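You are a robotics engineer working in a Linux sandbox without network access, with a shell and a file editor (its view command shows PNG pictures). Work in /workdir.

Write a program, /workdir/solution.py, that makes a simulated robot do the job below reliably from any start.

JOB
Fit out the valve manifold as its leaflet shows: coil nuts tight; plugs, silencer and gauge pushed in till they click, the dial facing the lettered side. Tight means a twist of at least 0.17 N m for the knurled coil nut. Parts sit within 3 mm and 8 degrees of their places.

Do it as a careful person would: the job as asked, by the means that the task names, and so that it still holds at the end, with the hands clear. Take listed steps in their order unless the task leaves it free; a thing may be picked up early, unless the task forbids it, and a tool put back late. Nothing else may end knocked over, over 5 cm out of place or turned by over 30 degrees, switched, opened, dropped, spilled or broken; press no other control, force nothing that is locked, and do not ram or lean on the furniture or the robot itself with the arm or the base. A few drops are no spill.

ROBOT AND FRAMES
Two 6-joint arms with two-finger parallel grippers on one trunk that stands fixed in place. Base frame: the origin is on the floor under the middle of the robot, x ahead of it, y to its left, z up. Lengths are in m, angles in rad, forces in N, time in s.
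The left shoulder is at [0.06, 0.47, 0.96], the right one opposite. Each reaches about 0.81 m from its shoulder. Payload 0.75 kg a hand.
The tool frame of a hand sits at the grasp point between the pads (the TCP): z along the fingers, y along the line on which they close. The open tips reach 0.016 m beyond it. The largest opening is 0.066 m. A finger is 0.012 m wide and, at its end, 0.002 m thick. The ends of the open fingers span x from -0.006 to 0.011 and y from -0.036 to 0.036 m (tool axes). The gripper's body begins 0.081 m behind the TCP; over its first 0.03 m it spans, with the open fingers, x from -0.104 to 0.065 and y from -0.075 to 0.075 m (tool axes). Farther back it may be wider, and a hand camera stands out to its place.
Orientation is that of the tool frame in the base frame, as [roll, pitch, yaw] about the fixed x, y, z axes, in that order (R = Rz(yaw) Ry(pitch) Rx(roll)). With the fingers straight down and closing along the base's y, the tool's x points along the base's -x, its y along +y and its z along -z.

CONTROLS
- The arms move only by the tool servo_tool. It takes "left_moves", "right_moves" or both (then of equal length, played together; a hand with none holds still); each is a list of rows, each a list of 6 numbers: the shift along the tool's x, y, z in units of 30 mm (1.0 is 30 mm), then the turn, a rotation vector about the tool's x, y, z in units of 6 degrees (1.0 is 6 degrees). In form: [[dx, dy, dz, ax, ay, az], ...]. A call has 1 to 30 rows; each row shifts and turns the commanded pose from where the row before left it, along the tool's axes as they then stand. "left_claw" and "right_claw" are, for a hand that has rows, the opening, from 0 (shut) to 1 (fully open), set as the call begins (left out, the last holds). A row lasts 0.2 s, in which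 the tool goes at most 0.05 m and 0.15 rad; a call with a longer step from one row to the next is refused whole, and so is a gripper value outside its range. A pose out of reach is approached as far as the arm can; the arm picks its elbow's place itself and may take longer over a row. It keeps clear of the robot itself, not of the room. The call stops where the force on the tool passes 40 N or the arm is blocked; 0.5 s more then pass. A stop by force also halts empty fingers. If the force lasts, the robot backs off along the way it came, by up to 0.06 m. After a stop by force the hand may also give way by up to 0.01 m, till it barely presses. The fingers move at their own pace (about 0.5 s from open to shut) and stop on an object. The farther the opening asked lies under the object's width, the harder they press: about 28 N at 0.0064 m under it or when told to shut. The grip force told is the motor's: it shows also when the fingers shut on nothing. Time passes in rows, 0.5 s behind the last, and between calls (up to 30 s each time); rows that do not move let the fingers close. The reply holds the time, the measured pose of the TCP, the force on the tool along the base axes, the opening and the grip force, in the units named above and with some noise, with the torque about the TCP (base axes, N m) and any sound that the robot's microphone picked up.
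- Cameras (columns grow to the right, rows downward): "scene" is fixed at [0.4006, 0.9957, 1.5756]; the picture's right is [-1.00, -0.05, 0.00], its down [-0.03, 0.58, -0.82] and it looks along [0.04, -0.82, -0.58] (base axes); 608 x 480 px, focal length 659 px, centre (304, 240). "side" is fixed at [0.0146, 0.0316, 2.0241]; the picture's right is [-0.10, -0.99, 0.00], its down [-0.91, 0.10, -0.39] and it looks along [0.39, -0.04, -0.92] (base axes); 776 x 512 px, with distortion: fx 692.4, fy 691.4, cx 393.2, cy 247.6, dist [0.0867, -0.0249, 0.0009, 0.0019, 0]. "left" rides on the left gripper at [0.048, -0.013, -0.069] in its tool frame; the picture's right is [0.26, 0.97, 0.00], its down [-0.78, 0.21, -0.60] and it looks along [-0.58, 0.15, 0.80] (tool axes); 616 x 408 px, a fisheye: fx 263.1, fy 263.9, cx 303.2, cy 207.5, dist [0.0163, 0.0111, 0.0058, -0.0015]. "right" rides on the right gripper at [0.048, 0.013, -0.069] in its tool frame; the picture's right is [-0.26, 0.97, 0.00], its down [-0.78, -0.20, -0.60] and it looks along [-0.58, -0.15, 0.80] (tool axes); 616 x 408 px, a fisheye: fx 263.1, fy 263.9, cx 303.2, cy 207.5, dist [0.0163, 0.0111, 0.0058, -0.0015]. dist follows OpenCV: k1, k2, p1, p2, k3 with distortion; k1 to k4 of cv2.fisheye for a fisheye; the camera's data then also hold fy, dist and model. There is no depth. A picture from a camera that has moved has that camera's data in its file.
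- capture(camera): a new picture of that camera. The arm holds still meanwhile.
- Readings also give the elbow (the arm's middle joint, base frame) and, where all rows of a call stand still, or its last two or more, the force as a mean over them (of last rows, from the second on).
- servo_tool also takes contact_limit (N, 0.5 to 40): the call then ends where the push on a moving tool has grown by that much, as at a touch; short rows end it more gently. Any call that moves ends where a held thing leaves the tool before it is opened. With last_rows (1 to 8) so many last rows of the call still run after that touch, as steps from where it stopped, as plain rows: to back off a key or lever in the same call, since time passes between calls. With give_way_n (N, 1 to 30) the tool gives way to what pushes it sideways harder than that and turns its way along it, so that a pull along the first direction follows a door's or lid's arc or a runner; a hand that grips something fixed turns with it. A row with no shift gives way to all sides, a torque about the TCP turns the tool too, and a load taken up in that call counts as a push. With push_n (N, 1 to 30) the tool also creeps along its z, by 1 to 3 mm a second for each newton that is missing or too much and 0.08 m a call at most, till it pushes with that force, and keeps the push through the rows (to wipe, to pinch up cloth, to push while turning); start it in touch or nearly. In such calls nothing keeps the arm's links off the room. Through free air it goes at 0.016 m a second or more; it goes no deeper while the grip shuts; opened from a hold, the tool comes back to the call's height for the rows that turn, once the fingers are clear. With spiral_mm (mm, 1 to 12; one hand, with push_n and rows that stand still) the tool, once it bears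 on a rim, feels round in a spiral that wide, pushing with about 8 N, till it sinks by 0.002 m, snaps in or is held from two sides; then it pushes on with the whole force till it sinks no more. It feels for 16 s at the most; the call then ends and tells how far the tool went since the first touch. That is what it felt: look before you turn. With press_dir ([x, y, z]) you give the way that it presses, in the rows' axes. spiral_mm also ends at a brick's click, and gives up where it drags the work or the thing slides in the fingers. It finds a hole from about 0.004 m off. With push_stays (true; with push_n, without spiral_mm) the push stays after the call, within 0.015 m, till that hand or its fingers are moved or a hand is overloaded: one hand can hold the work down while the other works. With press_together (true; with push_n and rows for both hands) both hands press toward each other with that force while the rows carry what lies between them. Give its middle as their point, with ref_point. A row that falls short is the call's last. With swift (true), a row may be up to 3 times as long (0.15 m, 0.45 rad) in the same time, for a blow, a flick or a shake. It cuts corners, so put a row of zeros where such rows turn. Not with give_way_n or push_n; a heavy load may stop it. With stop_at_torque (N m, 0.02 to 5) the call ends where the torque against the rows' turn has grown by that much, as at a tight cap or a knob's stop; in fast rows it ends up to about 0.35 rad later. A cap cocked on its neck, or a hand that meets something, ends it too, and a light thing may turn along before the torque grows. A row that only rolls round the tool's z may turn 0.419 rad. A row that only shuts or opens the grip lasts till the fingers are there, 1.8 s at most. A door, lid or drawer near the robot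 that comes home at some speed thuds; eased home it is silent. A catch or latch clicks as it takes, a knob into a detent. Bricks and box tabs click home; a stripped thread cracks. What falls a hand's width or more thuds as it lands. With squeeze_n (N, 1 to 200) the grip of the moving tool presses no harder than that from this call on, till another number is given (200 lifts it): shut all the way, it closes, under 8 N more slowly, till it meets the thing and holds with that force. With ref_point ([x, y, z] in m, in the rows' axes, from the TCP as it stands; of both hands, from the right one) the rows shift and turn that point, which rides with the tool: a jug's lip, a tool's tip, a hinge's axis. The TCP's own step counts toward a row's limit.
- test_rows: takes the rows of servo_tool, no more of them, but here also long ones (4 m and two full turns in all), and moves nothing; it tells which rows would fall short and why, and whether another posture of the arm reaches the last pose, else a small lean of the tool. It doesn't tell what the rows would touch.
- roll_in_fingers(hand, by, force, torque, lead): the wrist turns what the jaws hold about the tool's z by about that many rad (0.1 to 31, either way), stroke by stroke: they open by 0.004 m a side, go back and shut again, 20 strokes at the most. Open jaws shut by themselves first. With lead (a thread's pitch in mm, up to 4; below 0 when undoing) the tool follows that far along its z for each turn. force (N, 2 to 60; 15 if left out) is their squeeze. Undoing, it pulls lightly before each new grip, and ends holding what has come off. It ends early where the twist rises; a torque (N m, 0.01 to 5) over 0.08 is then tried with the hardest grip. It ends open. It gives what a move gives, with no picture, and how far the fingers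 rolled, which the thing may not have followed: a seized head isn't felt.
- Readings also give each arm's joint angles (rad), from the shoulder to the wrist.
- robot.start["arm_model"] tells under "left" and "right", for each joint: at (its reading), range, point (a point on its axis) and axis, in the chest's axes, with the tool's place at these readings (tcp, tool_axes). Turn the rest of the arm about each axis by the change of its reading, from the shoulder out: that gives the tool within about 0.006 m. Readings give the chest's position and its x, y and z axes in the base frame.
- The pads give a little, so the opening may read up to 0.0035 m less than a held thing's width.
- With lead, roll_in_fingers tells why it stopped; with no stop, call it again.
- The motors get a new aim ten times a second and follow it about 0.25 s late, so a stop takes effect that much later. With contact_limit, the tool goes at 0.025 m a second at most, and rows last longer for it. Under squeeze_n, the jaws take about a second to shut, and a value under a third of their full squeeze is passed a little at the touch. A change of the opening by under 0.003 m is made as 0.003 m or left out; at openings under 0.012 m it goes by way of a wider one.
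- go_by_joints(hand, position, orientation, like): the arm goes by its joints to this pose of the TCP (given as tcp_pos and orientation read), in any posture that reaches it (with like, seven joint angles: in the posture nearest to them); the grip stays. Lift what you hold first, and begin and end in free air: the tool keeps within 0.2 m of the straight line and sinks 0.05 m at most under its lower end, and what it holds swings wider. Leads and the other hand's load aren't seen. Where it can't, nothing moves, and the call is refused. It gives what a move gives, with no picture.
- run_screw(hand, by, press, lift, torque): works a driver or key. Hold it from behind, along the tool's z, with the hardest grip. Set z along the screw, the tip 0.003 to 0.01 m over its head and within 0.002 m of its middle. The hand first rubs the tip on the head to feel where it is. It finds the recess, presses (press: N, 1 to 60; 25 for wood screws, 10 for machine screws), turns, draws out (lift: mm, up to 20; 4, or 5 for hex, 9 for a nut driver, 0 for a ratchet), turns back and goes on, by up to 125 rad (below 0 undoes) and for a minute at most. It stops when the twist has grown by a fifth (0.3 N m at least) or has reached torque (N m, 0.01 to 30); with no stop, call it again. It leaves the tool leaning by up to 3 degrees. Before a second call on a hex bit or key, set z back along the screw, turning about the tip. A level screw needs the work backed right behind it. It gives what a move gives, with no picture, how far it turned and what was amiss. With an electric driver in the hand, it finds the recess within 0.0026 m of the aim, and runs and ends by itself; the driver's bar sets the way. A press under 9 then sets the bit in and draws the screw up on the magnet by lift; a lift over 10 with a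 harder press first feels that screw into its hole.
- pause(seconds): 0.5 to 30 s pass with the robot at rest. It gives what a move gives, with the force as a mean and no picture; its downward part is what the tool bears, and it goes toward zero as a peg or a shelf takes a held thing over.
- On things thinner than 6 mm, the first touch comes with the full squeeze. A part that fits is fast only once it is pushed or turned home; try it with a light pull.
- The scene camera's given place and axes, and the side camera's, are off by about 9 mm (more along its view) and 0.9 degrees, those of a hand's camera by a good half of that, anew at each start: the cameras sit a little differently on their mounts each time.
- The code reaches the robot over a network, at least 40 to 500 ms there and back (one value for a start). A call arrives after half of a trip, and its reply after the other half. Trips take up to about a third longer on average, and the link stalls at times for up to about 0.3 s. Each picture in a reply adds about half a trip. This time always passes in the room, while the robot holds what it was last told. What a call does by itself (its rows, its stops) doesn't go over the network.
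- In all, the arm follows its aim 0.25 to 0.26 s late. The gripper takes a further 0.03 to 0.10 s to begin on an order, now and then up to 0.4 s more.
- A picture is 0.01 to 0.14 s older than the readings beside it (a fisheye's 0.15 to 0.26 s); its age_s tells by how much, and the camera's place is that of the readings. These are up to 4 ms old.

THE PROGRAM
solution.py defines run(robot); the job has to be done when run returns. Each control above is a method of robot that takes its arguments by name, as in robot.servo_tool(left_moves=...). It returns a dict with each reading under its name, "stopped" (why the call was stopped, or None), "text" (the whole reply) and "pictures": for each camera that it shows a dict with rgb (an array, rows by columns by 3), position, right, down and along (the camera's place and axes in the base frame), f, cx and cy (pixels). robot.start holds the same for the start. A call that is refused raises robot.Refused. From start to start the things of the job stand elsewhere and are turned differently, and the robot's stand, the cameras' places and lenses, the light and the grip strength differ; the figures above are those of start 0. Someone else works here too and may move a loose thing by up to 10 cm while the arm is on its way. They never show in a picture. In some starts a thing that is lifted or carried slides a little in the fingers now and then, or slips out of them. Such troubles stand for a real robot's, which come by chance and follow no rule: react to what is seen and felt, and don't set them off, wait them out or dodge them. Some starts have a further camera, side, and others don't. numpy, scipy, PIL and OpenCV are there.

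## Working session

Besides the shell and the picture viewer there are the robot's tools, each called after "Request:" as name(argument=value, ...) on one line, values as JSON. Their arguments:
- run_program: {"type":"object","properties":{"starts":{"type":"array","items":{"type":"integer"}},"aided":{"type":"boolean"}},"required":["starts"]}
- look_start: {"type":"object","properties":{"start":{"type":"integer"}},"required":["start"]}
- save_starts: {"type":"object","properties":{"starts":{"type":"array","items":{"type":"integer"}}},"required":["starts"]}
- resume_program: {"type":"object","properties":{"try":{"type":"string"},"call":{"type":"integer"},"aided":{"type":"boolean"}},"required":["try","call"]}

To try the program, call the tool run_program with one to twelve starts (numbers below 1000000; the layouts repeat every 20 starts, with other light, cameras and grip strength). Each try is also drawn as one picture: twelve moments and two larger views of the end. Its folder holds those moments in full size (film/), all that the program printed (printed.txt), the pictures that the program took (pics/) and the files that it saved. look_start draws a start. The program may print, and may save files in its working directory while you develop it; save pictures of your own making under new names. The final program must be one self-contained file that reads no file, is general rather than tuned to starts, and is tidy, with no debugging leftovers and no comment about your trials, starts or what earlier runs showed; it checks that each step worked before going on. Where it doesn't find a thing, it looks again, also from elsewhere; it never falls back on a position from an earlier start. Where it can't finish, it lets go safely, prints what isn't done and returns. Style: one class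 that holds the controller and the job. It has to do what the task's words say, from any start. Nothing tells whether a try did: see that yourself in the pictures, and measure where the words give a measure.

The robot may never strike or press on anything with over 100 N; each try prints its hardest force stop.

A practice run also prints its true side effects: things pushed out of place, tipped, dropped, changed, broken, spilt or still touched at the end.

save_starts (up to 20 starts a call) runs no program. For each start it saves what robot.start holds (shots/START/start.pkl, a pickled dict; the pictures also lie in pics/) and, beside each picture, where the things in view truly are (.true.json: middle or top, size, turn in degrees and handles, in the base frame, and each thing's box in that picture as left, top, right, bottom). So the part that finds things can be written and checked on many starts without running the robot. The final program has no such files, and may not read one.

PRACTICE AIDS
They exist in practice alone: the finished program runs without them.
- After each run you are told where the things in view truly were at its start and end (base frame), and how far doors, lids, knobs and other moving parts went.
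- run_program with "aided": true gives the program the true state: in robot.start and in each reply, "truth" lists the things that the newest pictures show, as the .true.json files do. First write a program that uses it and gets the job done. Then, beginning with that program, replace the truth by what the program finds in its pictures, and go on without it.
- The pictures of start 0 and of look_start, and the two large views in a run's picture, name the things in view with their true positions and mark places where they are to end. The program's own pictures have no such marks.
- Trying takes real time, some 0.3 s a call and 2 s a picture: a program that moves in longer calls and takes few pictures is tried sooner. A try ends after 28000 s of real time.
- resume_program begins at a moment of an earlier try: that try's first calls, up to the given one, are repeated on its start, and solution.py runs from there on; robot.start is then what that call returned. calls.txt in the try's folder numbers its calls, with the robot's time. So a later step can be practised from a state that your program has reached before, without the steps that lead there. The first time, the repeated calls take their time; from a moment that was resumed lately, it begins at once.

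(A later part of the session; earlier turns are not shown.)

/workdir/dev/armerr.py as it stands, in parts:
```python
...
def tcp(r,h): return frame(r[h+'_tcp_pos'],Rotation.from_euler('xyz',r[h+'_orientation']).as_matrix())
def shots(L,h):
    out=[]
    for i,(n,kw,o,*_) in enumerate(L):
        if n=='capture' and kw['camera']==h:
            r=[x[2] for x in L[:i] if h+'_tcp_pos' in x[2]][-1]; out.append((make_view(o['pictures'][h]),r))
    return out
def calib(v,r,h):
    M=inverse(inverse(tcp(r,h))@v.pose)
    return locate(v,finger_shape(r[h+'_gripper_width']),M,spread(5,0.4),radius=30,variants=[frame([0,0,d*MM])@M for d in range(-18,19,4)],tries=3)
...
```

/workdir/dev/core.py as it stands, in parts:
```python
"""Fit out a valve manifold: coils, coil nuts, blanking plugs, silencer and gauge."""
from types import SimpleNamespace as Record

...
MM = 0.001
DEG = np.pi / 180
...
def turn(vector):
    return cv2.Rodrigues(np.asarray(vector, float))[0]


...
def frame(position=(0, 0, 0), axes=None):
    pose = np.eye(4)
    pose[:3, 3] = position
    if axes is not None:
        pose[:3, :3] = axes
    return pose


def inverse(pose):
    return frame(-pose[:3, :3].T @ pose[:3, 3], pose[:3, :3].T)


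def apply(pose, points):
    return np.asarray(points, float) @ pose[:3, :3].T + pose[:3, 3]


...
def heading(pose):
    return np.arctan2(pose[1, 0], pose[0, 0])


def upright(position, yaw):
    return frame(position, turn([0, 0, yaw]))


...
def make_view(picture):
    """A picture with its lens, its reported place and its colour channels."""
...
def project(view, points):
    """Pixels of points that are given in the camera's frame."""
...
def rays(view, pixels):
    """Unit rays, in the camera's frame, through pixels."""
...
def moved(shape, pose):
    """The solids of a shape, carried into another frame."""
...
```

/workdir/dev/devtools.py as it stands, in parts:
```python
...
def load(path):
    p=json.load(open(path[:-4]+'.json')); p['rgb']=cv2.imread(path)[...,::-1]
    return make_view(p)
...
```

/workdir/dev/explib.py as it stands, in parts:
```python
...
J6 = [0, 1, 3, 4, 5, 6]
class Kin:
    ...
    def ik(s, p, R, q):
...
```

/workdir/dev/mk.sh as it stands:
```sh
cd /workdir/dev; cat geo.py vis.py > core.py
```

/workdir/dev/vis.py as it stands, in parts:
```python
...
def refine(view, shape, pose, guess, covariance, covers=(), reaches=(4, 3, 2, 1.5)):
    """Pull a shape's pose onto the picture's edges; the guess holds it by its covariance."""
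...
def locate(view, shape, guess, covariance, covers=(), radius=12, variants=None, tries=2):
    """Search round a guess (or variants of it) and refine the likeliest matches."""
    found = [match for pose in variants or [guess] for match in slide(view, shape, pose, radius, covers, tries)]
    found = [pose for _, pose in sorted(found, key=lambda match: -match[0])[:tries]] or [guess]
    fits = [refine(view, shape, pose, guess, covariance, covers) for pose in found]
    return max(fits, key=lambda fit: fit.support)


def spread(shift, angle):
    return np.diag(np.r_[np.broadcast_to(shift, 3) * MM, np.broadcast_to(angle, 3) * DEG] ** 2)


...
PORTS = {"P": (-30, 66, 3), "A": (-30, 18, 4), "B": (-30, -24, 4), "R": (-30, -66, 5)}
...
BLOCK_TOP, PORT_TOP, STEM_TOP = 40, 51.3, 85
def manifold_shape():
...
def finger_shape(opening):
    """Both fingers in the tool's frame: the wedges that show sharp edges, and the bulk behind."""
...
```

Request:
run_program(starts=[2,9], aided=true)

```text
start 2: the program ran to its end; ended at 201 s after 110 calls; force stops 0; side effects: none; picture: runs/006_start2/film.png
truly, at the start (base frame, m): solenoid coil middle [0.572, 0.267, 0.766], turned -20.0 degrees; solenoid coil middle [0.577, 0.193, 0.766], turned -98.0 degrees; solenoid coil middle [0.571, 0.121, 0.766], turned -170.0 degrees; knurled coil nut middle [0.49, 0.26, 0.755], turned -90.0 degrees; knurled coil nut middle [0.49, 0.194, 0.755], turned -90.0 degrees; knurled coil nut middle [0.49, 0.128, 0.755], turned -90.0 degrees; pressure gauge middle [0.59, -0.21, 0.787], turned -90.0 degrees; blanking plug middle [0.52, -0.21, 0.772], turned -90.0 degrees; blanking plug middle [0.52, -0.29, 0.772], turned -90.0 degrees; bronze silencer middle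 [0.59, -0.29, 0.78], turned -90.0 degrees; valve kit board middle [0.52, -0.03, 0.754], turned -90.0 degrees; valve manifold middle [0.55, -0.03, 0.79], turned -90.0 degrees
truly, at the end (base frame, m): solenoid coil middle [0.572, 0.267, 0.766], turned -20.0 degrees; solenoid coil middle [0.577, 0.193, 0.766], turned -98.0 degrees; solenoid coil middle [0.571, 0.121, 0.766], turned -170.0 degrees; knurled coil nut middle [0.49, 0.26, 0.755], turned -90.0 degrees; knurled coil nut middle [0.49, 0.194, 0.755], turned -90.0 degrees; knurled coil nut middle [0.49, 0.128, 0.755], turned -90.0 degrees; pressure gauge middle [0.59, -0.21, 0.787], turned -90.0 degrees; blanking plug middle [0.52, -0.21, 0.772], turned -90.0 degrees; blanking plug middle [0.52, -0.29, 0.772], turned -90.0 degrees; bronze silencer middle [0.59, -0.29, 0.78], turned -90.0 degrees; sliding jaw middle [0.61, 0.478, 0.751], turned 92.0 degrees; fixed jaw middle [0.61, 0.542, 0.751], turned 92.0 degrees; valve kit board middle [0.52, -0.03, 0.754], turned -90.0 degrees; clamping knob middle [0.697, 0.458, 0.758], turned -90.0 degrees; valve manifold middle [0.55, -0.03, 0.79], turned -90.0 degrees
right t 2.1 err [ 0.6  3.4 -5.1] [-0.2044  1.0889 -0.1466] F [9.6, 5.1, 2.3] None
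left t 4.1 err [ 0.3 -3.5 -6.2] [-0.0341  0.6875  0.0235] F [10.2, -3.8, 1.9] None
left t 101.8 err [ 3.6 -2.7  0.1] [-0.0232  0.2292 -0.0912] F [9.2, -4.1, -0.1] None
right t 201.2 err [ 3.8  0.6 -3.4] [0.3195 0.5162 0.2044] F [9.5, 4.7, 0.7] None

start 9: the program ran to its end; ended at 194 s after 110 calls; force stops 0; side effects: none; picture: runs/006_start9/film.png
truly, at the start (base frame, m): solenoid coil middle [0.572, 0.267, 0.766], turned -20.0 degrees; solenoid coil middle [0.577, 0.193, 0.766], turned -98.0 degrees; solenoid coil middle [0.571, 0.121, 0.766], turned -170.0 degrees; knurled coil nut middle [0.49, 0.26, 0.755], turned -90.0 degrees; knurled coil nut middle [0.49, 0.194, 0.755], turned -90.0 degrees; knurled coil nut middle [0.49, 0.128, 0.755], turned -90.0 degrees; pressure gauge middle [0.59, -0.21, 0.787], turned -90.0 degrees; blanking plug middle [0.52, -0.21, 0.772], turned -90.0 degrees; blanking plug middle [0.52, -0.29, 0.772], turned -90.0 degrees; bronze silencer middle [0.59, -0.29, 0.78], turned -90.0 degrees; valve kit board middle [0.52, -0.03, 0.754], turned -90.0 degrees; valve manifold middle [0.55, -0.03, 0.79], turned -90.0 degrees
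truly, at the end (base frame, m): solenoid coil middle [0.572, 0.267, 0.766], turned -20.0 degrees; solenoid coil middle [0.577, 0.193, 0.766], turned -98.0 degrees; solenoid coil middle [0.571, 0.121, 0.766], turned -170.0 degrees; knurled coil nut middle [0.49, 0.26, 0.755], turned -90.0 degrees; knurled coil nut middle [0.49, 0.194, 0.755], turned -90.0 degrees; knurled coil nut middle [0.49, 0.128, 0.755], turned -90.0 degrees; pressure gauge middle [0.59, -0.21, 0.787], turned -90.0 degrees; blanking plug middle [0.52, -0.21, 0.772], turned -90.0 degrees; blanking plug middle [0.52, -0.29, 0.772], turned -90.0 degrees; bronze silencer middle [0.59, -0.29, 0.78], turned -90.0 degrees; sliding jaw middle [0.61, 0.478, 0.751], turned 92.0 degrees; fixed jaw middle [0.61, 0.542, 0.751], turned 92.0 degrees; valve kit board middle [0.52, -0.03, 0.754], turned -90.0 degrees; clamping knob middle [0.697, 0.458, 0.758], turned -90.0 degrees; valve manifold middle [0.55, -0.03, 0.79], turned -90.0 degrees
right t 2.7 err [ 1.   1.8 -3. ] [0.3201 1.0887 0.0309] F [10.9, 4.6, 2.8] None
left t 5.2 err [ 0.  -1.7 -4.3] [0.0902 1.3179 0.0902] F [10.4, -3.8, 3.0] None
left t 98.5 err [ 0.6 -1.2 -4.4] [-0.3192  0.6881 -0.2039] F [8.9, -4.1, 0.8] None
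right t 193.9 err [ 1.4  2.9 -3.3] [0.7213 0.8023 0.0183] F [10.1, 4.5, 1.0] None
```

```bash
cd /workdir/dev; cat > det.py <<'E'


# ---------------------------------------------------------------- finding things in a whole picture

def blue_spots(view):
    """The middles of the blue patches in a picture, largest first."""
    red, green, blue = cv2.split(cv2.GaussianBlur(view.rgb, (0, 0), 1.0))
    mask = (blue - red > 0.33 * blue + 6) & (blue > 1.05 * green)
    _, _, stats, _ = cv2.connectedComponentsWithStats(mask.astype(np.uint8))
    stats = sorted((s for s in stats[1:] if s[4] >= 8), key=lambda s: -s[4])[:14]
    return np.array([s[:2] + (s[2:4] - 1) / 2 for s in stats]).reshape(-1, 2)


def find_manifold(view, camera, shape, covers=()):
    """The manifold's pose in the camera's frame, from its row of blue rings; None if it isn't there."""
    spots = blue_spots(view)
    if len(spots) < 3:
        return None
    rings = np.array([(x, y, PORT_TOP) for x, y, _ in PORTS.values()]) * MM
    sights = rays(view, spots) @ camera[:3, :3].T
    below = np.flatnonzero(sights[:, 2] < -0.15)
    guesses = []
    for i, j in permutations(below, 2):
        first, last = sights[i] / -sights[i, 2], sights[j] / -sights[j, 2]
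        for a, b in ((0, 3), (0, 2), (1, 3)):
            height = (rings[a, 1] - rings[b, 1]) / np.linalg.norm(first - last)
            pose = upright((0, 0, 0), np.arctan2(*(first - last)[1::-1]) - np.pi / 2)
            pose[:3, 3] = camera[:3, 3] + height * first - apply(pose, rings[a])
            pose = inverse(camera) @ pose
            expected = project(view, apply(pose, rings))
            misses = np.linalg.norm(expected[:, None] - spots, axis=2).min(1) / np.linalg.norm(spots[i] - spots[j])
            if np.sum(misses < 0.06) >= 3 and 0.04 < height < 1.6:
                guesses.append((np.minimum(misses, 0.06).sum(), pose))
    best = None
    for _, pose in sorted(guesses, key=lambda guess: guess[0])[:4]:
        pivot = frame(rings.mean(0))
        leans = [pose @ pivot @ frame(axes=turn([0, a * DEG, 0])) @ inverse(pivot) for a in (-6, -3, 0, 3, 6)]
        fit = locate(view, shape, pose, spread(15, 5), covers, radius=6, variants=leans)
        fit = refine(view, shape, fit.pose, pose, spread(15, 5), covers)
        if best is None or fit.support > best.support:
            best = fit
        if best.support > 0.75:
            break
    return best if best is not None and best.support > 0.55 else None
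E
sed -i 's/^from types import/from itertools import permutations\nfrom types import/' geo.py; echo 'cd /workdir/dev; cat geo.py vis.py det.py > core.py' > mk.sh; sh mk.sh
cat > armerr2.py <<'E'
from armerr import *
out={}
for run in ('006_start2','006_start9'):
    L=pickle.load(open(f'../runs/{run}/log.pkl','rb'))
    for h in('left','right'):
        S=shots(L,h); c=calib(*S[0],h); print(run,h,c.support)
        k=Kin(L[0][2]['arm_model'][h],np.array([0,0,.96])); W=frame([.55,-.03,.748]); sh=manifold_shape(); D=[]; sup=[]
        for v,r in S:
            f=find_manifold(v,tcp(r,h)@inverse(c.pose),sh,moved(finger_shape(r[h+'_gripper_width']),c.pose))
            sup.append(0 if f is None else f.support)
            if f is None: continue
            true=W@inverse(f.pose)@c.pose
            q=k.ik(tcp(r,h)[:3,3],tcp(r,h)[:3,:3],np.array(r[h+'_joint angles'])[J6])[0]
            D.append((q,tcp(r,h),true,v.pose,f.support))
        print(np.round(sup,2)); out[run,h]=(k,D)
pickle.dump(out,open('armerr.pkl','wb'))
for s in range(20):
    d=pickle.load(open(f'../shots/{s}/start.pkl','rb')); o=[]
    for c in('scene','side'):
        v=make_view(d['pictures'][c]); f=find_manifold(v,v.pose,sh)
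        o.append('none' if f is None else '%.2f %s %.0f'%(f.support,np.round((v.pose@f.pose)[:3,3]*1e3-[550,-30,748]),heading(v.pose@f.pose)/DEG))
    print(s,o)
E
time python3 armerr2.py
```

```text
006_start2 left 0.9333333373069763
[0.   0.79 0.79 0.81 0.75 0.   0.84 0.82 0.8  0.83 0.78 0.77 0.79 0.75 0.74 0.73 0.77 0.76 0.81 0.79 0.88 0.   0.81 0.   0.85 0.78 0.87]
006_start2 right 0.9918032884597778
[0.   0.   0.92 0.91 0.   0.87 0.83 0.88 0.84 0.82 0.9  0.88 0.83 0.82 0.83 0.91 0.86 0.9  0.87 0.83 0.81 0.89 0.91 0.83 0.83 0.87 0.86]
006_start9 left 0.8999999761581421
[0.   0.81 0.   0.83 0.76 0.   0.85 0.86 0.83 0.84 0.8  0.8  0.83 0.75 0.78 0.8  0.75 0.76 0.84 0.84 0.91 0.   0.85 0.   0.89 0.81 0.87]
006_start9 right 0.9672130942344666
[0.   0.93 0.92 0.91 0.   0.87 0.85 0.89 0.84 0.84 0.9  0.89 0.81 0.85 0.85 0.91 0.88 0.91 0.9  0.84 0.79 0.92 0.93 0.85 0.82 0.88 0.87]
0 ['0.86 [-2.  5. 22.] 0', '0.92 [  6. -18.  10.] -0']
1 ['none', '0.94 [ 4.  4. -3.] 0']
2 ['0.95 [10.  4. -2.] 0', 'none']
3 ['0.88 [ 18. -12.   7.] 0', '0.89 [-1. -5.  7.] -0']
4 ['0.92 [11. 12.  0.] 0', '0.91 [-6. -1.  0.] -0']
5 ['none', '0.93 [  1.   4. -12.] 1']
6 ['0.94 [-7. -8. 23.] 0', '0.91 [21. -1. -0.] -0']
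7 ['0.87 [-1. -5.  0.] 0', '0.93 [-2.  4.  7.] 0']
8 ['0.86 [-15.  12.  -6.] -0', '0.90 [-4. -2. -1.] -0']
9 ['0.92 [ 14.   1. -27.] 1', '0.87 [1. 3. 2.] 0']
10 ['0.86 [-4. -4.  1.] 0', '0.87 [ 12. -10. -10.] 0']
11 ['0.90 [-2. -1. -0.] -1', 'none']
12 ['0.89 [  7. -10.  -4.] -0', '0.91 [-2.  8.  3.] -0']
13 ['0.92 [22.  2. -8.] -0', '0.93 [  6.   4. -13.] 0']
14 ['none', '0.88 [  1. -15.   5.] -0']
15 ['0.86 [ -5.   7. -19.] -0', 'none']
16 ['none', 'none']
17 ['none', '0.91 [ 1. -2. -2.] 0']
18 ['0.74 [ 11. -38.  13.] -0', '0.93 [ 4.  7. -3.] 0']
19 ['0.91 [-20.   6.  -0.] -0', '0.85 [-11.  16.   3.] 0']
real	0m55.645s
user	0m42.582s
sys	0m13.321s
```

```bash
cd /workdir; ls; ls dev runs; cat dev/mk.sh; cat dev/geo.py
```

```text
dev
pics
runs
shots
show_starts.py
solution.py
start0
dev:
a2.py
armerr.pkl
armerr.py
armerr2.py
ba0.py
core.py
det.py
devtools.py
e1.py
e2.py
e3.py
e4.py
explib.py
fing0.py
fing1.py
fitm.py
geo.py
m0.pkl
mk.sh
mont.py
vis.py

runs:
002_start6
003_start4
004_start6
005_start1
005_start16
006_start2
006_start9
cd /workdir/dev; cat geo.py vis.py det.py > core.py
"""Fit out a valve manifold: coils, coil nuts, blanking plugs, silencer and gauge."""
from itertools import permutations
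from types import SimpleNamespace as Record

import cv2
import numpy as np
from scipy.ndimage import map_coordinates
from scipy.spatial.transform import Rotation

MM = 0.001
DEG = np.pi / 180
UP = np.array([0.0, 0.0, 1.0])


# ---------------------------------------------------------------- rigid motions

def turn(vector):
    return cv2.Rodrigues(np.asarray(vector, float))[0]


def turn_of(matrix):
    return Rotation.from_matrix(matrix).as_rotvec()


def frame(position=(0, 0, 0), axes=None):
    pose = np.eye(4)
    pose[:3, 3] = position
    if axes is not None:
        pose[:3, :3] = axes
    return pose


def inverse(pose):
    return frame(-pose[:3, :3].T @ pose[:3, 3], pose[:3, :3].T)


def apply(pose, points):
    return np.asarray(points, float) @ pose[:3, :3].T + pose[:3, 3]


def nudge(step):
    """The pose that a small shift and turn (six numbers) stand for."""
    return frame(step[:3], turn(step[3:]))


def step_of(pose):
    return np.r_[pose[:3, 3], turn_of(pose[:3, :3])]


def unit(vectors):
    return vectors / np.maximum(np.linalg.norm(vectors, axis=-1, keepdims=True), 1e-12)


def wrap(angle, period=2 * np.pi):
    return (angle + period / 2) % period - period / 2


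def heading(pose):
    return np.arctan2(pose[1, 0], pose[0, 0])


def upright(position, yaw):
    return frame(position, turn([0, 0, yaw]))


# ---------------------------------------------------------------- pictures

def make_view(picture):
    """A picture with its lens, its reported place and its colour channels."""
    rgb = np.asarray(picture["rgb"], np.float32)
    red, green, blue = cv2.split(cv2.GaussianBlur(rgb, (0, 0), 0.7))
    grey = (red + green + blue) / 3
    channels = np.stack([grey, -grey, blue - red, red - green, (red + green) / 2 - blue, grey])
    axes = np.array([picture["right"], picture["down"], picture["along"]], float).T
    view = Record(
        rgb=rgb, grey=grey, channels=channels, size=np.array(grey.shape[::-1]),
        focal=np.array([picture["f"], picture.get("fy", picture["f"])]),
        centre=np.array([picture["cx"], picture["cy"]]), model=picture.get("model"),
        dist=np.asarray(picture.get("dist", np.zeros(5)), float),
        pose=frame(picture["position"], Rotation.from_matrix(axes).as_matrix()))
    view.contrast = 0.05 * cv2.GaussianBlur(grey, (0, 0), 2.5) + 2.0
    return view


def project(view, points):
    """Pixels of points that are given in the camera's frame."""
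    x, y, z = np.moveaxis(np.asarray(points, float), -1, 0)
    k = view.dist
    if view.model == "fisheye":
        radius = np.maximum(np.hypot(x, y), 1e-12)
        angle = np.arctan2(radius, z)
        a2 = angle ** 2
        scale = angle * (1 + a2 * (k[0] + a2 * (k[1] + a2 * (k[2] + a2 * k[3])))) / radius
        u, v = x * scale, y * scale
    else:
        x, y = x / np.maximum(z, 1e-3), y / np.maximum(z, 1e-3)
        r2 = np.minimum(x * x + y * y, 1.5)
        scale = 1 + r2 * (k[0] + r2 * (k[1] + r2 * k[4]))
        u = x * scale + 2 * k[2] * x * y + k[3] * (r2 + 2 * x * x)
        v = y * scale + k[2] * (r2 + 2 * y * y) + 2 * k[3] * x * y
    return np.stack([u, v], -1) * view.focal + view.centre


def rays(view, pixels):
    """Unit rays, in the camera's frame, through pixels."""
    aim = (np.asarray(pixels, float) - view.centre) / view.focal
    flat = aim.copy()
    for _ in range(8):
        if view.model == "fisheye":
            angle = np.maximum(np.linalg.norm(flat, axis=-1, keepdims=True), 1e-9)
            ray = np.concatenate([flat * np.sin(angle) / angle, np.cos(angle)], -1)
        else:
            ray = np.concatenate([flat, np.ones_like(flat[..., :1])], -1)
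        flat += aim - (project(view, ray) - view.centre) / view.focal
    return unit(ray)


def in_picture(view, pixels, margin=4):
    inside = np.all((pixels > margin) & (pixels < view.size - 1 - margin), axis=-1)
    if view.model == "fisheye":
        inside &= np.linalg.norm(pixels - view.centre, axis=-1) < 1.1 * view.focal[0] - margin
    return inside


# ---------------------------------------------------------------- shapes

LIGHT, DARK, BLUE, RED, BRASS, ANY, UNSEEN = range(7)


def solid(foot, head, tint, round_sides=False, creases=ANY, spacing=2.0):
    """A convex solid between two outlines (mm), with points along its edges."""
    foot, head = np.asarray(foot, float) * MM, np.asarray(head, float) * MM
    middle = (foot.mean(0) + head.mean(0)) / 2
    following = np.roll(np.arange(len(foot)), -1)
    normals = unit(np.vstack([np.cross(foot[following] - foot + head[following] - head, head - foot),
                              [np.cross(cap[1] - cap[0], cap[2] - cap[1]) for cap in (foot, head)]]))
    anchors = np.vstack([foot, foot[:1], head[:1]])
    normals *= np.sign(np.sum(normals * (anchors - middle), 1))[:, None]
    rows = []
    for i, j in enumerate(following):
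        for a, b, other, smooth in ((foot[i], foot[j], -2, False), (head[i], head[j], -1, False),
                                    (foot[j], head[j], j, round_sides)):
            count = int(np.linalg.norm(b - a) / (spacing * MM) + 0.47)
            if other < 0 and round_sides:
                count = max(count, 1)
            for share in (np.arange(count) + 0.5) / max(count, 1):
                rows.append(np.r_[a + share * (b - a), unit(b - a), normals[i], normals[other],
                                  tint, UNSEEN if smooth else creases])
    planes = np.c_[normals, np.sum(normals * anchors, 1)]
    return Record(edges=np.array(rows).reshape(-1, 14), planes=planes, middle=middle,
                  radius=np.linalg.norm(np.vstack([foot, head]) - middle, axis=1).max())


def box(x, y, z, tint, **options):
    corners = [(x[0], y[0]), (x[1], y[0]), (x[1], y[1]), (x[0], y[1])]
    return solid([c + (z[0],) for c in corners], [c + (z[1],) for c in corners], tint, **options)


def drum(x, y, z, radius, tint, sides=32, lying=False, **options):
    """A cylinder or cone along z; lying, it runs along x, and x is then its height."""
    angles = (np.arange(sides) + 0.5) * 2 * np.pi / sides
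    rims = [np.c_[x + r * np.cos(angles), y + r * np.sin(angles), np.full(sides, level)]
            for r, level in zip(np.broadcast_to(radius, 2), z)]
    return solid(*[rim[:, ::-1] if lying else rim for rim in rims], tint, round_sides=sides > 8, **options)


def disc(x, y, z, radius, tint, **options):
    return drum(x, y, (z, z + 0.02), radius, tint, creases=UNSEEN, **options)


def moved(shape, pose):
    """The solids of a shape, carried into another frame."""
    axes, result = pose[:3, :3], []
    for part in shape:
        edges = part.edges.copy()
        edges[:, :12] = (edges[:, :12].reshape(-1, 3) @ axes.T).reshape(-1, 12)
        edges[:, :3] += pose[:3, 3]
        normals = part.planes[:, :3] @ axes.T
        result.append(Record(edges=edges, planes=np.c_[normals, part.planes[:, 3] + normals @ pose[:3, 3]],
                             middle=apply(pose, part.middle), radius=part.radius))
    return result


def hidden(shape, eye, points, margin=-0.05 * MM):
    """Which points the solids, grown by a margin, hide from the eye."""
    result = np.zeros(len(points), bool)
    sight = points - eye
    direction = unit(sight)
    for part in shape:
        offset = part.middle - eye
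        near = np.flatnonzero(~result & (offset @ offset - (direction @ offset) ** 2
                                         < (part.radius + 2 * abs(margin)) ** 2))
        rate = sight[near] @ part.planes[:, :3].T
        share = (part.planes[:, 3] + margin - part.planes[:, :3] @ eye) / np.where(rate == 0, 1e-12, rate)
        enter = np.where(rate < 0, share, 0).max(1, initial=0)
        leave = np.where(rate >= 0, share, 1).min(1, initial=1)
        result[near[enter < leave]] = True
    return result


def outline(view, shape, pose, covers=()):
    """The edge points of a shape (pose in the camera's frame) that the camera should see."""
    eye = inverse(pose)[:3, 3]
    edges = np.vstack([part.edges for part in shape])
    first = np.sum(edges[:, 6:9] * (eye - edges[:, :3]), 1) > 0
    second = np.sum(edges[:, 9:12] * (eye - edges[:, :3]), 1) > 0
    tints = np.where(first & second, edges[:, 13], edges[:, 12]).astype(int)
    keep = np.flatnonzero((first | second) & (tints != UNSEEN))
    keep = keep[in_picture(view, project(view, apply(pose, edges[keep, :3])))]
    keep = keep[~hidden(shape, eye, edges[keep, :3])]
    keep = keep[~hidden(covers, np.zeros(3), apply(pose, edges[keep, :3]), 1.0 * MM)]
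    edges, tints = edges[keep], tints[keep]
    points = edges[:, :3]
    pixels = project(view, apply(pose, points))
    along = unit(project(view, apply(pose, points + 0.1 * MM * edges[:, 3:6])) - pixels)
    outward = project(view, apply(pose, points + 0.1 * MM * (edges[:, 6:9] + edges[:, 9:12]))) - pixels
    normals = along[:, ::-1] * [1, -1]
    normals *= np.where(np.sum(normals * outward, 1) < 0, -1, 1)[:, None]
    return Record(points=points, pixels=pixels, normals=normals, tints=tints)


def edge_strength(view, seen, offsets):
    """How well the picture shows each expected edge, at offsets along its normal."""
    spots = seen.pixels[:, None] + seen.normals[:, None] * np.r_[offsets - 0.75, offsets + 0.75][:, None]
    layers = np.broadcast_to(seen.tints[:, None], spots.shape[:2])
    values = map_coordinates(view.channels, [layers, spots[..., 1], spots[..., 0]], order=1, mode="nearest")
    drop = values[:, :len(offsets)] - values[:, len(offsets):]
    drop = np.where(layers[:, :1] == ANY, np.abs(drop), drop)
    return drop / map_coordinates(view.contrast, seen.pixels.T[::-1], order=1, mode="nearest")[:, None]


def match_edges(view, seen, reach):
    """For each expected edge point: how far off the picture's edge lies, and how clear it is."""
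    offsets = np.arange(-reach - 0.5, reach + 0.51, 0.5)
    strength = edge_strength(view, seen, offsets)
    inner = strength[:, 1:-1]
    peaks = (inner >= strength[:, :-2]) & (inner > strength[:, 2:]) & (inner > 0.7)
    merit = np.where(peaks, np.sqrt(np.abs(inner)) * np.exp(-0.5 * (offsets[1:-1] / reach) ** 2), 0)
    best = merit.argmax(1) + 1
    index = np.arange(len(best))
    before, top, after = (strength[index, best + k] for k in (-1, 0, 1))
    fine = 0.25 * (before - after) / np.minimum(before - 2 * top + after, -1e-6)
    return offsets[best] + np.clip(fine, -0.25, 0.25), np.where(merit.max(1) > 0, np.clip(top / 3, 0, 1), 0)
```

```bash
cd /workdir/dev; cat vis.py det.py
```

```text
# ---------------------------------------------------------------- fitting shapes to pictures

def pixel_rates(view, seen, pose):
    """How far each edge point moves along its normal for each small move of the shape."""
    points = apply(pose, seen.points)
    rates = np.stack([np.sum((project(view, points + 1e-5 * axis) - seen.pixels) * seen.normals, 1)
                      for axis in pose[:3, :3].T], 1) / 1e-5
    return np.c_[rates, np.cross(seen.points, rates)]


def refine(view, shape, pose, guess, covariance, covers=(), reaches=(4, 3, 2, 1.5)):
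    """Pull a shape's pose onto the picture's edges; the guess holds it by its covariance."""
    prior = np.linalg.inv(covariance)
    evidence, support, count = np.zeros((6, 6)), 0.0, 0
    for reach in reaches:
        seen = outline(view, shape, pose, covers)
        count = len(seen.points)
        if count < 12:
            return Record(pose=guess, covariance=covariance, evidence=0 * evidence, support=0.0, count=count)
        offsets, clarity = match_edges(view, seen, reach)
        rates = pixel_rates(view, seen, pose)
        drift, step = step_of(inverse(guess) @ pose), np.zeros(6)
        for width in (reach, reach / 2, max(reach / 4, 0.5)):
            weights = clarity / (1 + ((offsets - rates @ step) / width) ** 2) ** 2
            evidence = rates.T @ (rates * weights[:, None])
            step = np.linalg.solve(evidence + prior, rates.T @ (weights * offsets) - prior @ drift)
        support = float(np.mean(np.minimum(2 * clarity, 1) * (np.abs(offsets - rates @ step) < 0.9)))
        pose = pose @ nudge(step)
    return Record(pose=pose, covariance=np.linalg.inv(evidence + prior), evidence=evidence,
                  support=support, count=count)


def slopes(view):
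    if not hasattr(view, "slopes"):
        smooth = [cv2.GaussianBlur(channel, (0, 0), 1.2) for channel in view.channels]
        view.slopes = np.stack([np.stack(np.gradient(s)[::-1], -1) / view.contrast[..., None] for s in smooth])
    return view.slopes


def slide(view, shape, pose, radius, covers=(), keep=1):
    """The best few poses that a shift across the picture, by up to radius pixels, gives."""
    seen = outline(view, shape, pose, covers)
    if len(seen.points) < 12:
        return []
    some = slice(None, None, len(seen.points) // 300 + 1)
    steps = np.arange(-(radius // 2), radius // 2 + 1) * 2
    shifts = np.stack(np.meshgrid(steps, steps), -1)
    spots = np.clip(np.rint(seen.pixels[some] + shifts[:, :, None]).astype(int), 0, view.size - 1)
    drop = -np.sum(slopes(view)[seen.tints[some], spots[..., 1], spots[..., 0]] * seen.normals[some], -1)
    scores = np.clip(np.where(seen.tints[some] == ANY, 0.5 * np.abs(drop), drop), -0.3, 1).mean(-1).astype(np.float32)
    peaks = np.argwhere(scores >= cv2.dilate(scores, np.ones((5, 5), np.uint8)))
    peaks = sorted(peaks, key=lambda peak: -scores[tuple(peak)])[:keep]
    middle = apply(pose, seen.points.mean(0))
    aim = project(view, middle)
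    return [(scores[tuple(peak)],
             frame(rays(view, aim + shifts[tuple(peak)]) * np.linalg.norm(middle) - middle) @ pose) for peak in peaks]


def locate(view, shape, guess, covariance, covers=(), radius=12, variants=None, tries=2):
    """Search round a guess (or variants of it) and refine the likeliest matches."""
    found = [match for pose in variants or [guess] for match in slide(view, shape, pose, radius, covers, tries)]
    found = [pose for _, pose in sorted(found, key=lambda match: -match[0])[:tries]] or [guess]
    fits = [refine(view, shape, pose, guess, covariance, covers) for pose in found]
    return max(fits, key=lambda fit: fit.support)


def spread(shift, angle):
    return np.diag(np.r_[np.broadcast_to(shift, 3) * MM, np.broadcast_to(angle, 3) * DEG] ** 2)


# ---------------------------------------------------------------- the kit, in mm

PORTS = {"P": (-30, 66, 3), "A": (-30, 18, 4), "B": (-30, -24, 4), "R": (-30, -66, 5)}
STEMS = [(22, 56), (22, 0), (22, -56)]
BLOCK_TOP, PORT_TOP, STEM_TOP = 40, 51.3, 85


def manifold_shape():
    shape = [box((-54, 54), (-108, 108), (0, 7.8), DARK, creases=UNSEEN, spacing=3),
             box((-47.7, 47.5), (-87.8, 87.8), (7.8, BLOCK_TOP), ANY, spacing=3)]
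    for x, y, bore in PORTS.values():
        shape += [drum(x, y, (BLOCK_TOP, 49.5), bore + 4.3, ANY, sides=20, creases=UNSEEN),
                  drum(x, y, (49.5, PORT_TOP), bore + 5.2, BLUE, creases=UNSEEN),
                  disc(x, y, PORT_TOP, bore + 0.2, ANY, sides=16)]
    for x, y in STEMS:
        shape += [drum(x, y, (BLOCK_TOP, 73.8), 6.4, ANY, creases=UNSEEN),
                  drum(x, y, (73.8, 76), (6.4, 3), UNSEEN, sides=12, creases=UNSEEN),
                  drum(x, y, (76, STEM_TOP), 3, ANY, sides=12, creases=UNSEEN)]
        shape += [box((x - 13.7, x + 13.7), (y + side * 16, y + side * 20), (BLOCK_TOP, 44), DARK, creases=UNSEEN)
                  for side in (-1, 1)]
    return shape


def finger_shape(opening):
    """Both fingers in the tool's frame: the wedges that show sharp edges, and the bulk behind."""
    shape = []
    for side in (1, -1):
        def section(x, y, z):
            return [(a, side * (opening / MM / 2 + b), z)
                    for a, b in ((x[0], y[0]), (x[1], y[0]), (x[1], y[1]), (x[0], y[1]))]
        root = section((-22.6, 19), (5.75, 26.7), -40)
        wedge = solid(section((-2.1, 7.8), (0.05, 1.7), 16.6), root, DARK, creases=UNSEEN)
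        wedge.edges = wedge.edges[wedge.edges[:, 2] > -34 * MM]
        shape += [wedge, solid(section((-22.6, 23), (5.75, 30), -40), section((-30, 32), (7, 40), -90),
                               UNSEEN, creases=UNSEEN)]
    return shape


# ---------------------------------------------------------------- finding things in a whole picture

def blue_spots(view):
    """The middles of the blue patches in a picture, largest first."""
    red, green, blue = cv2.split(cv2.GaussianBlur(view.rgb, (0, 0), 1.0))
    mask = (blue - red > 0.33 * blue + 6) & (blue > 1.05 * green)
    _, _, stats, _ = cv2.connectedComponentsWithStats(mask.astype(np.uint8))
    stats = sorted((s for s in stats[1:] if s[4] >= 8), key=lambda s: -s[4])[:14]
    return np.array([s[:2] + (s[2:4] - 1) / 2 for s in stats]).reshape(-1, 2)


def find_manifold(view, camera, shape, covers=()):
    """The manifold's pose in the camera's frame, from its row of blue rings; None if it isn't there."""
    spots = blue_spots(view)
    if len(spots) < 3:
        return None
    rings = np.array([(x, y, PORT_TOP) for x, y, _ in PORTS.values()]) * MM
    sights = rays(view, spots) @ camera[:3, :3].T
    below = np.flatnonzero(sights[:, 2] < -0.15)
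    guesses = []
    for i, j in permutations(below, 2):
        first, last = sights[i] / -sights[i, 2], sights[j] / -sights[j, 2]
        for a, b in ((0, 3), (0, 2), (1, 3)):
            height = (rings[a, 1] - rings[b, 1]) / np.linalg.norm(first - last)
            pose = upright((0, 0, 0), np.arctan2(*(first - last)[1::-1]) - np.pi / 2)
            pose[:3, 3] = camera[:3, 3] + height * first - apply(pose, rings[a])
            pose = inverse(camera) @ pose
            expected = project(view, apply(pose, rings))
            misses = np.linalg.norm(expected[:, None] - spots, axis=2).min(1) / np.linalg.norm(spots[i] - spots[j])
            if np.sum(misses < 0.06) >= 3 and 0.04 < height < 1.6:
                guesses.append((np.minimum(misses, 0.06).sum(), pose))
    best = None
    for _, pose in sorted(guesses, key=lambda guess: guess[0])[:4]:
        pivot = frame(rings.mean(0))
        leans = [pose @ pivot @ frame(axes=turn([0, a * DEG, 0])) @ inverse(pivot) for a in (-6, -3, 0, 3, 6)]
        fit = locate(view, shape, pose, spread(15, 5), covers, radius=6, variants=leans)
        fit = refine(view, shape, fit.pose, pose, spread(15, 5), covers)
        if best is None or fit.support > best.support:
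            best = fit
        if best.support > 0.75:
            break
    return best if best is not None and best.support > 0.55 else None
```

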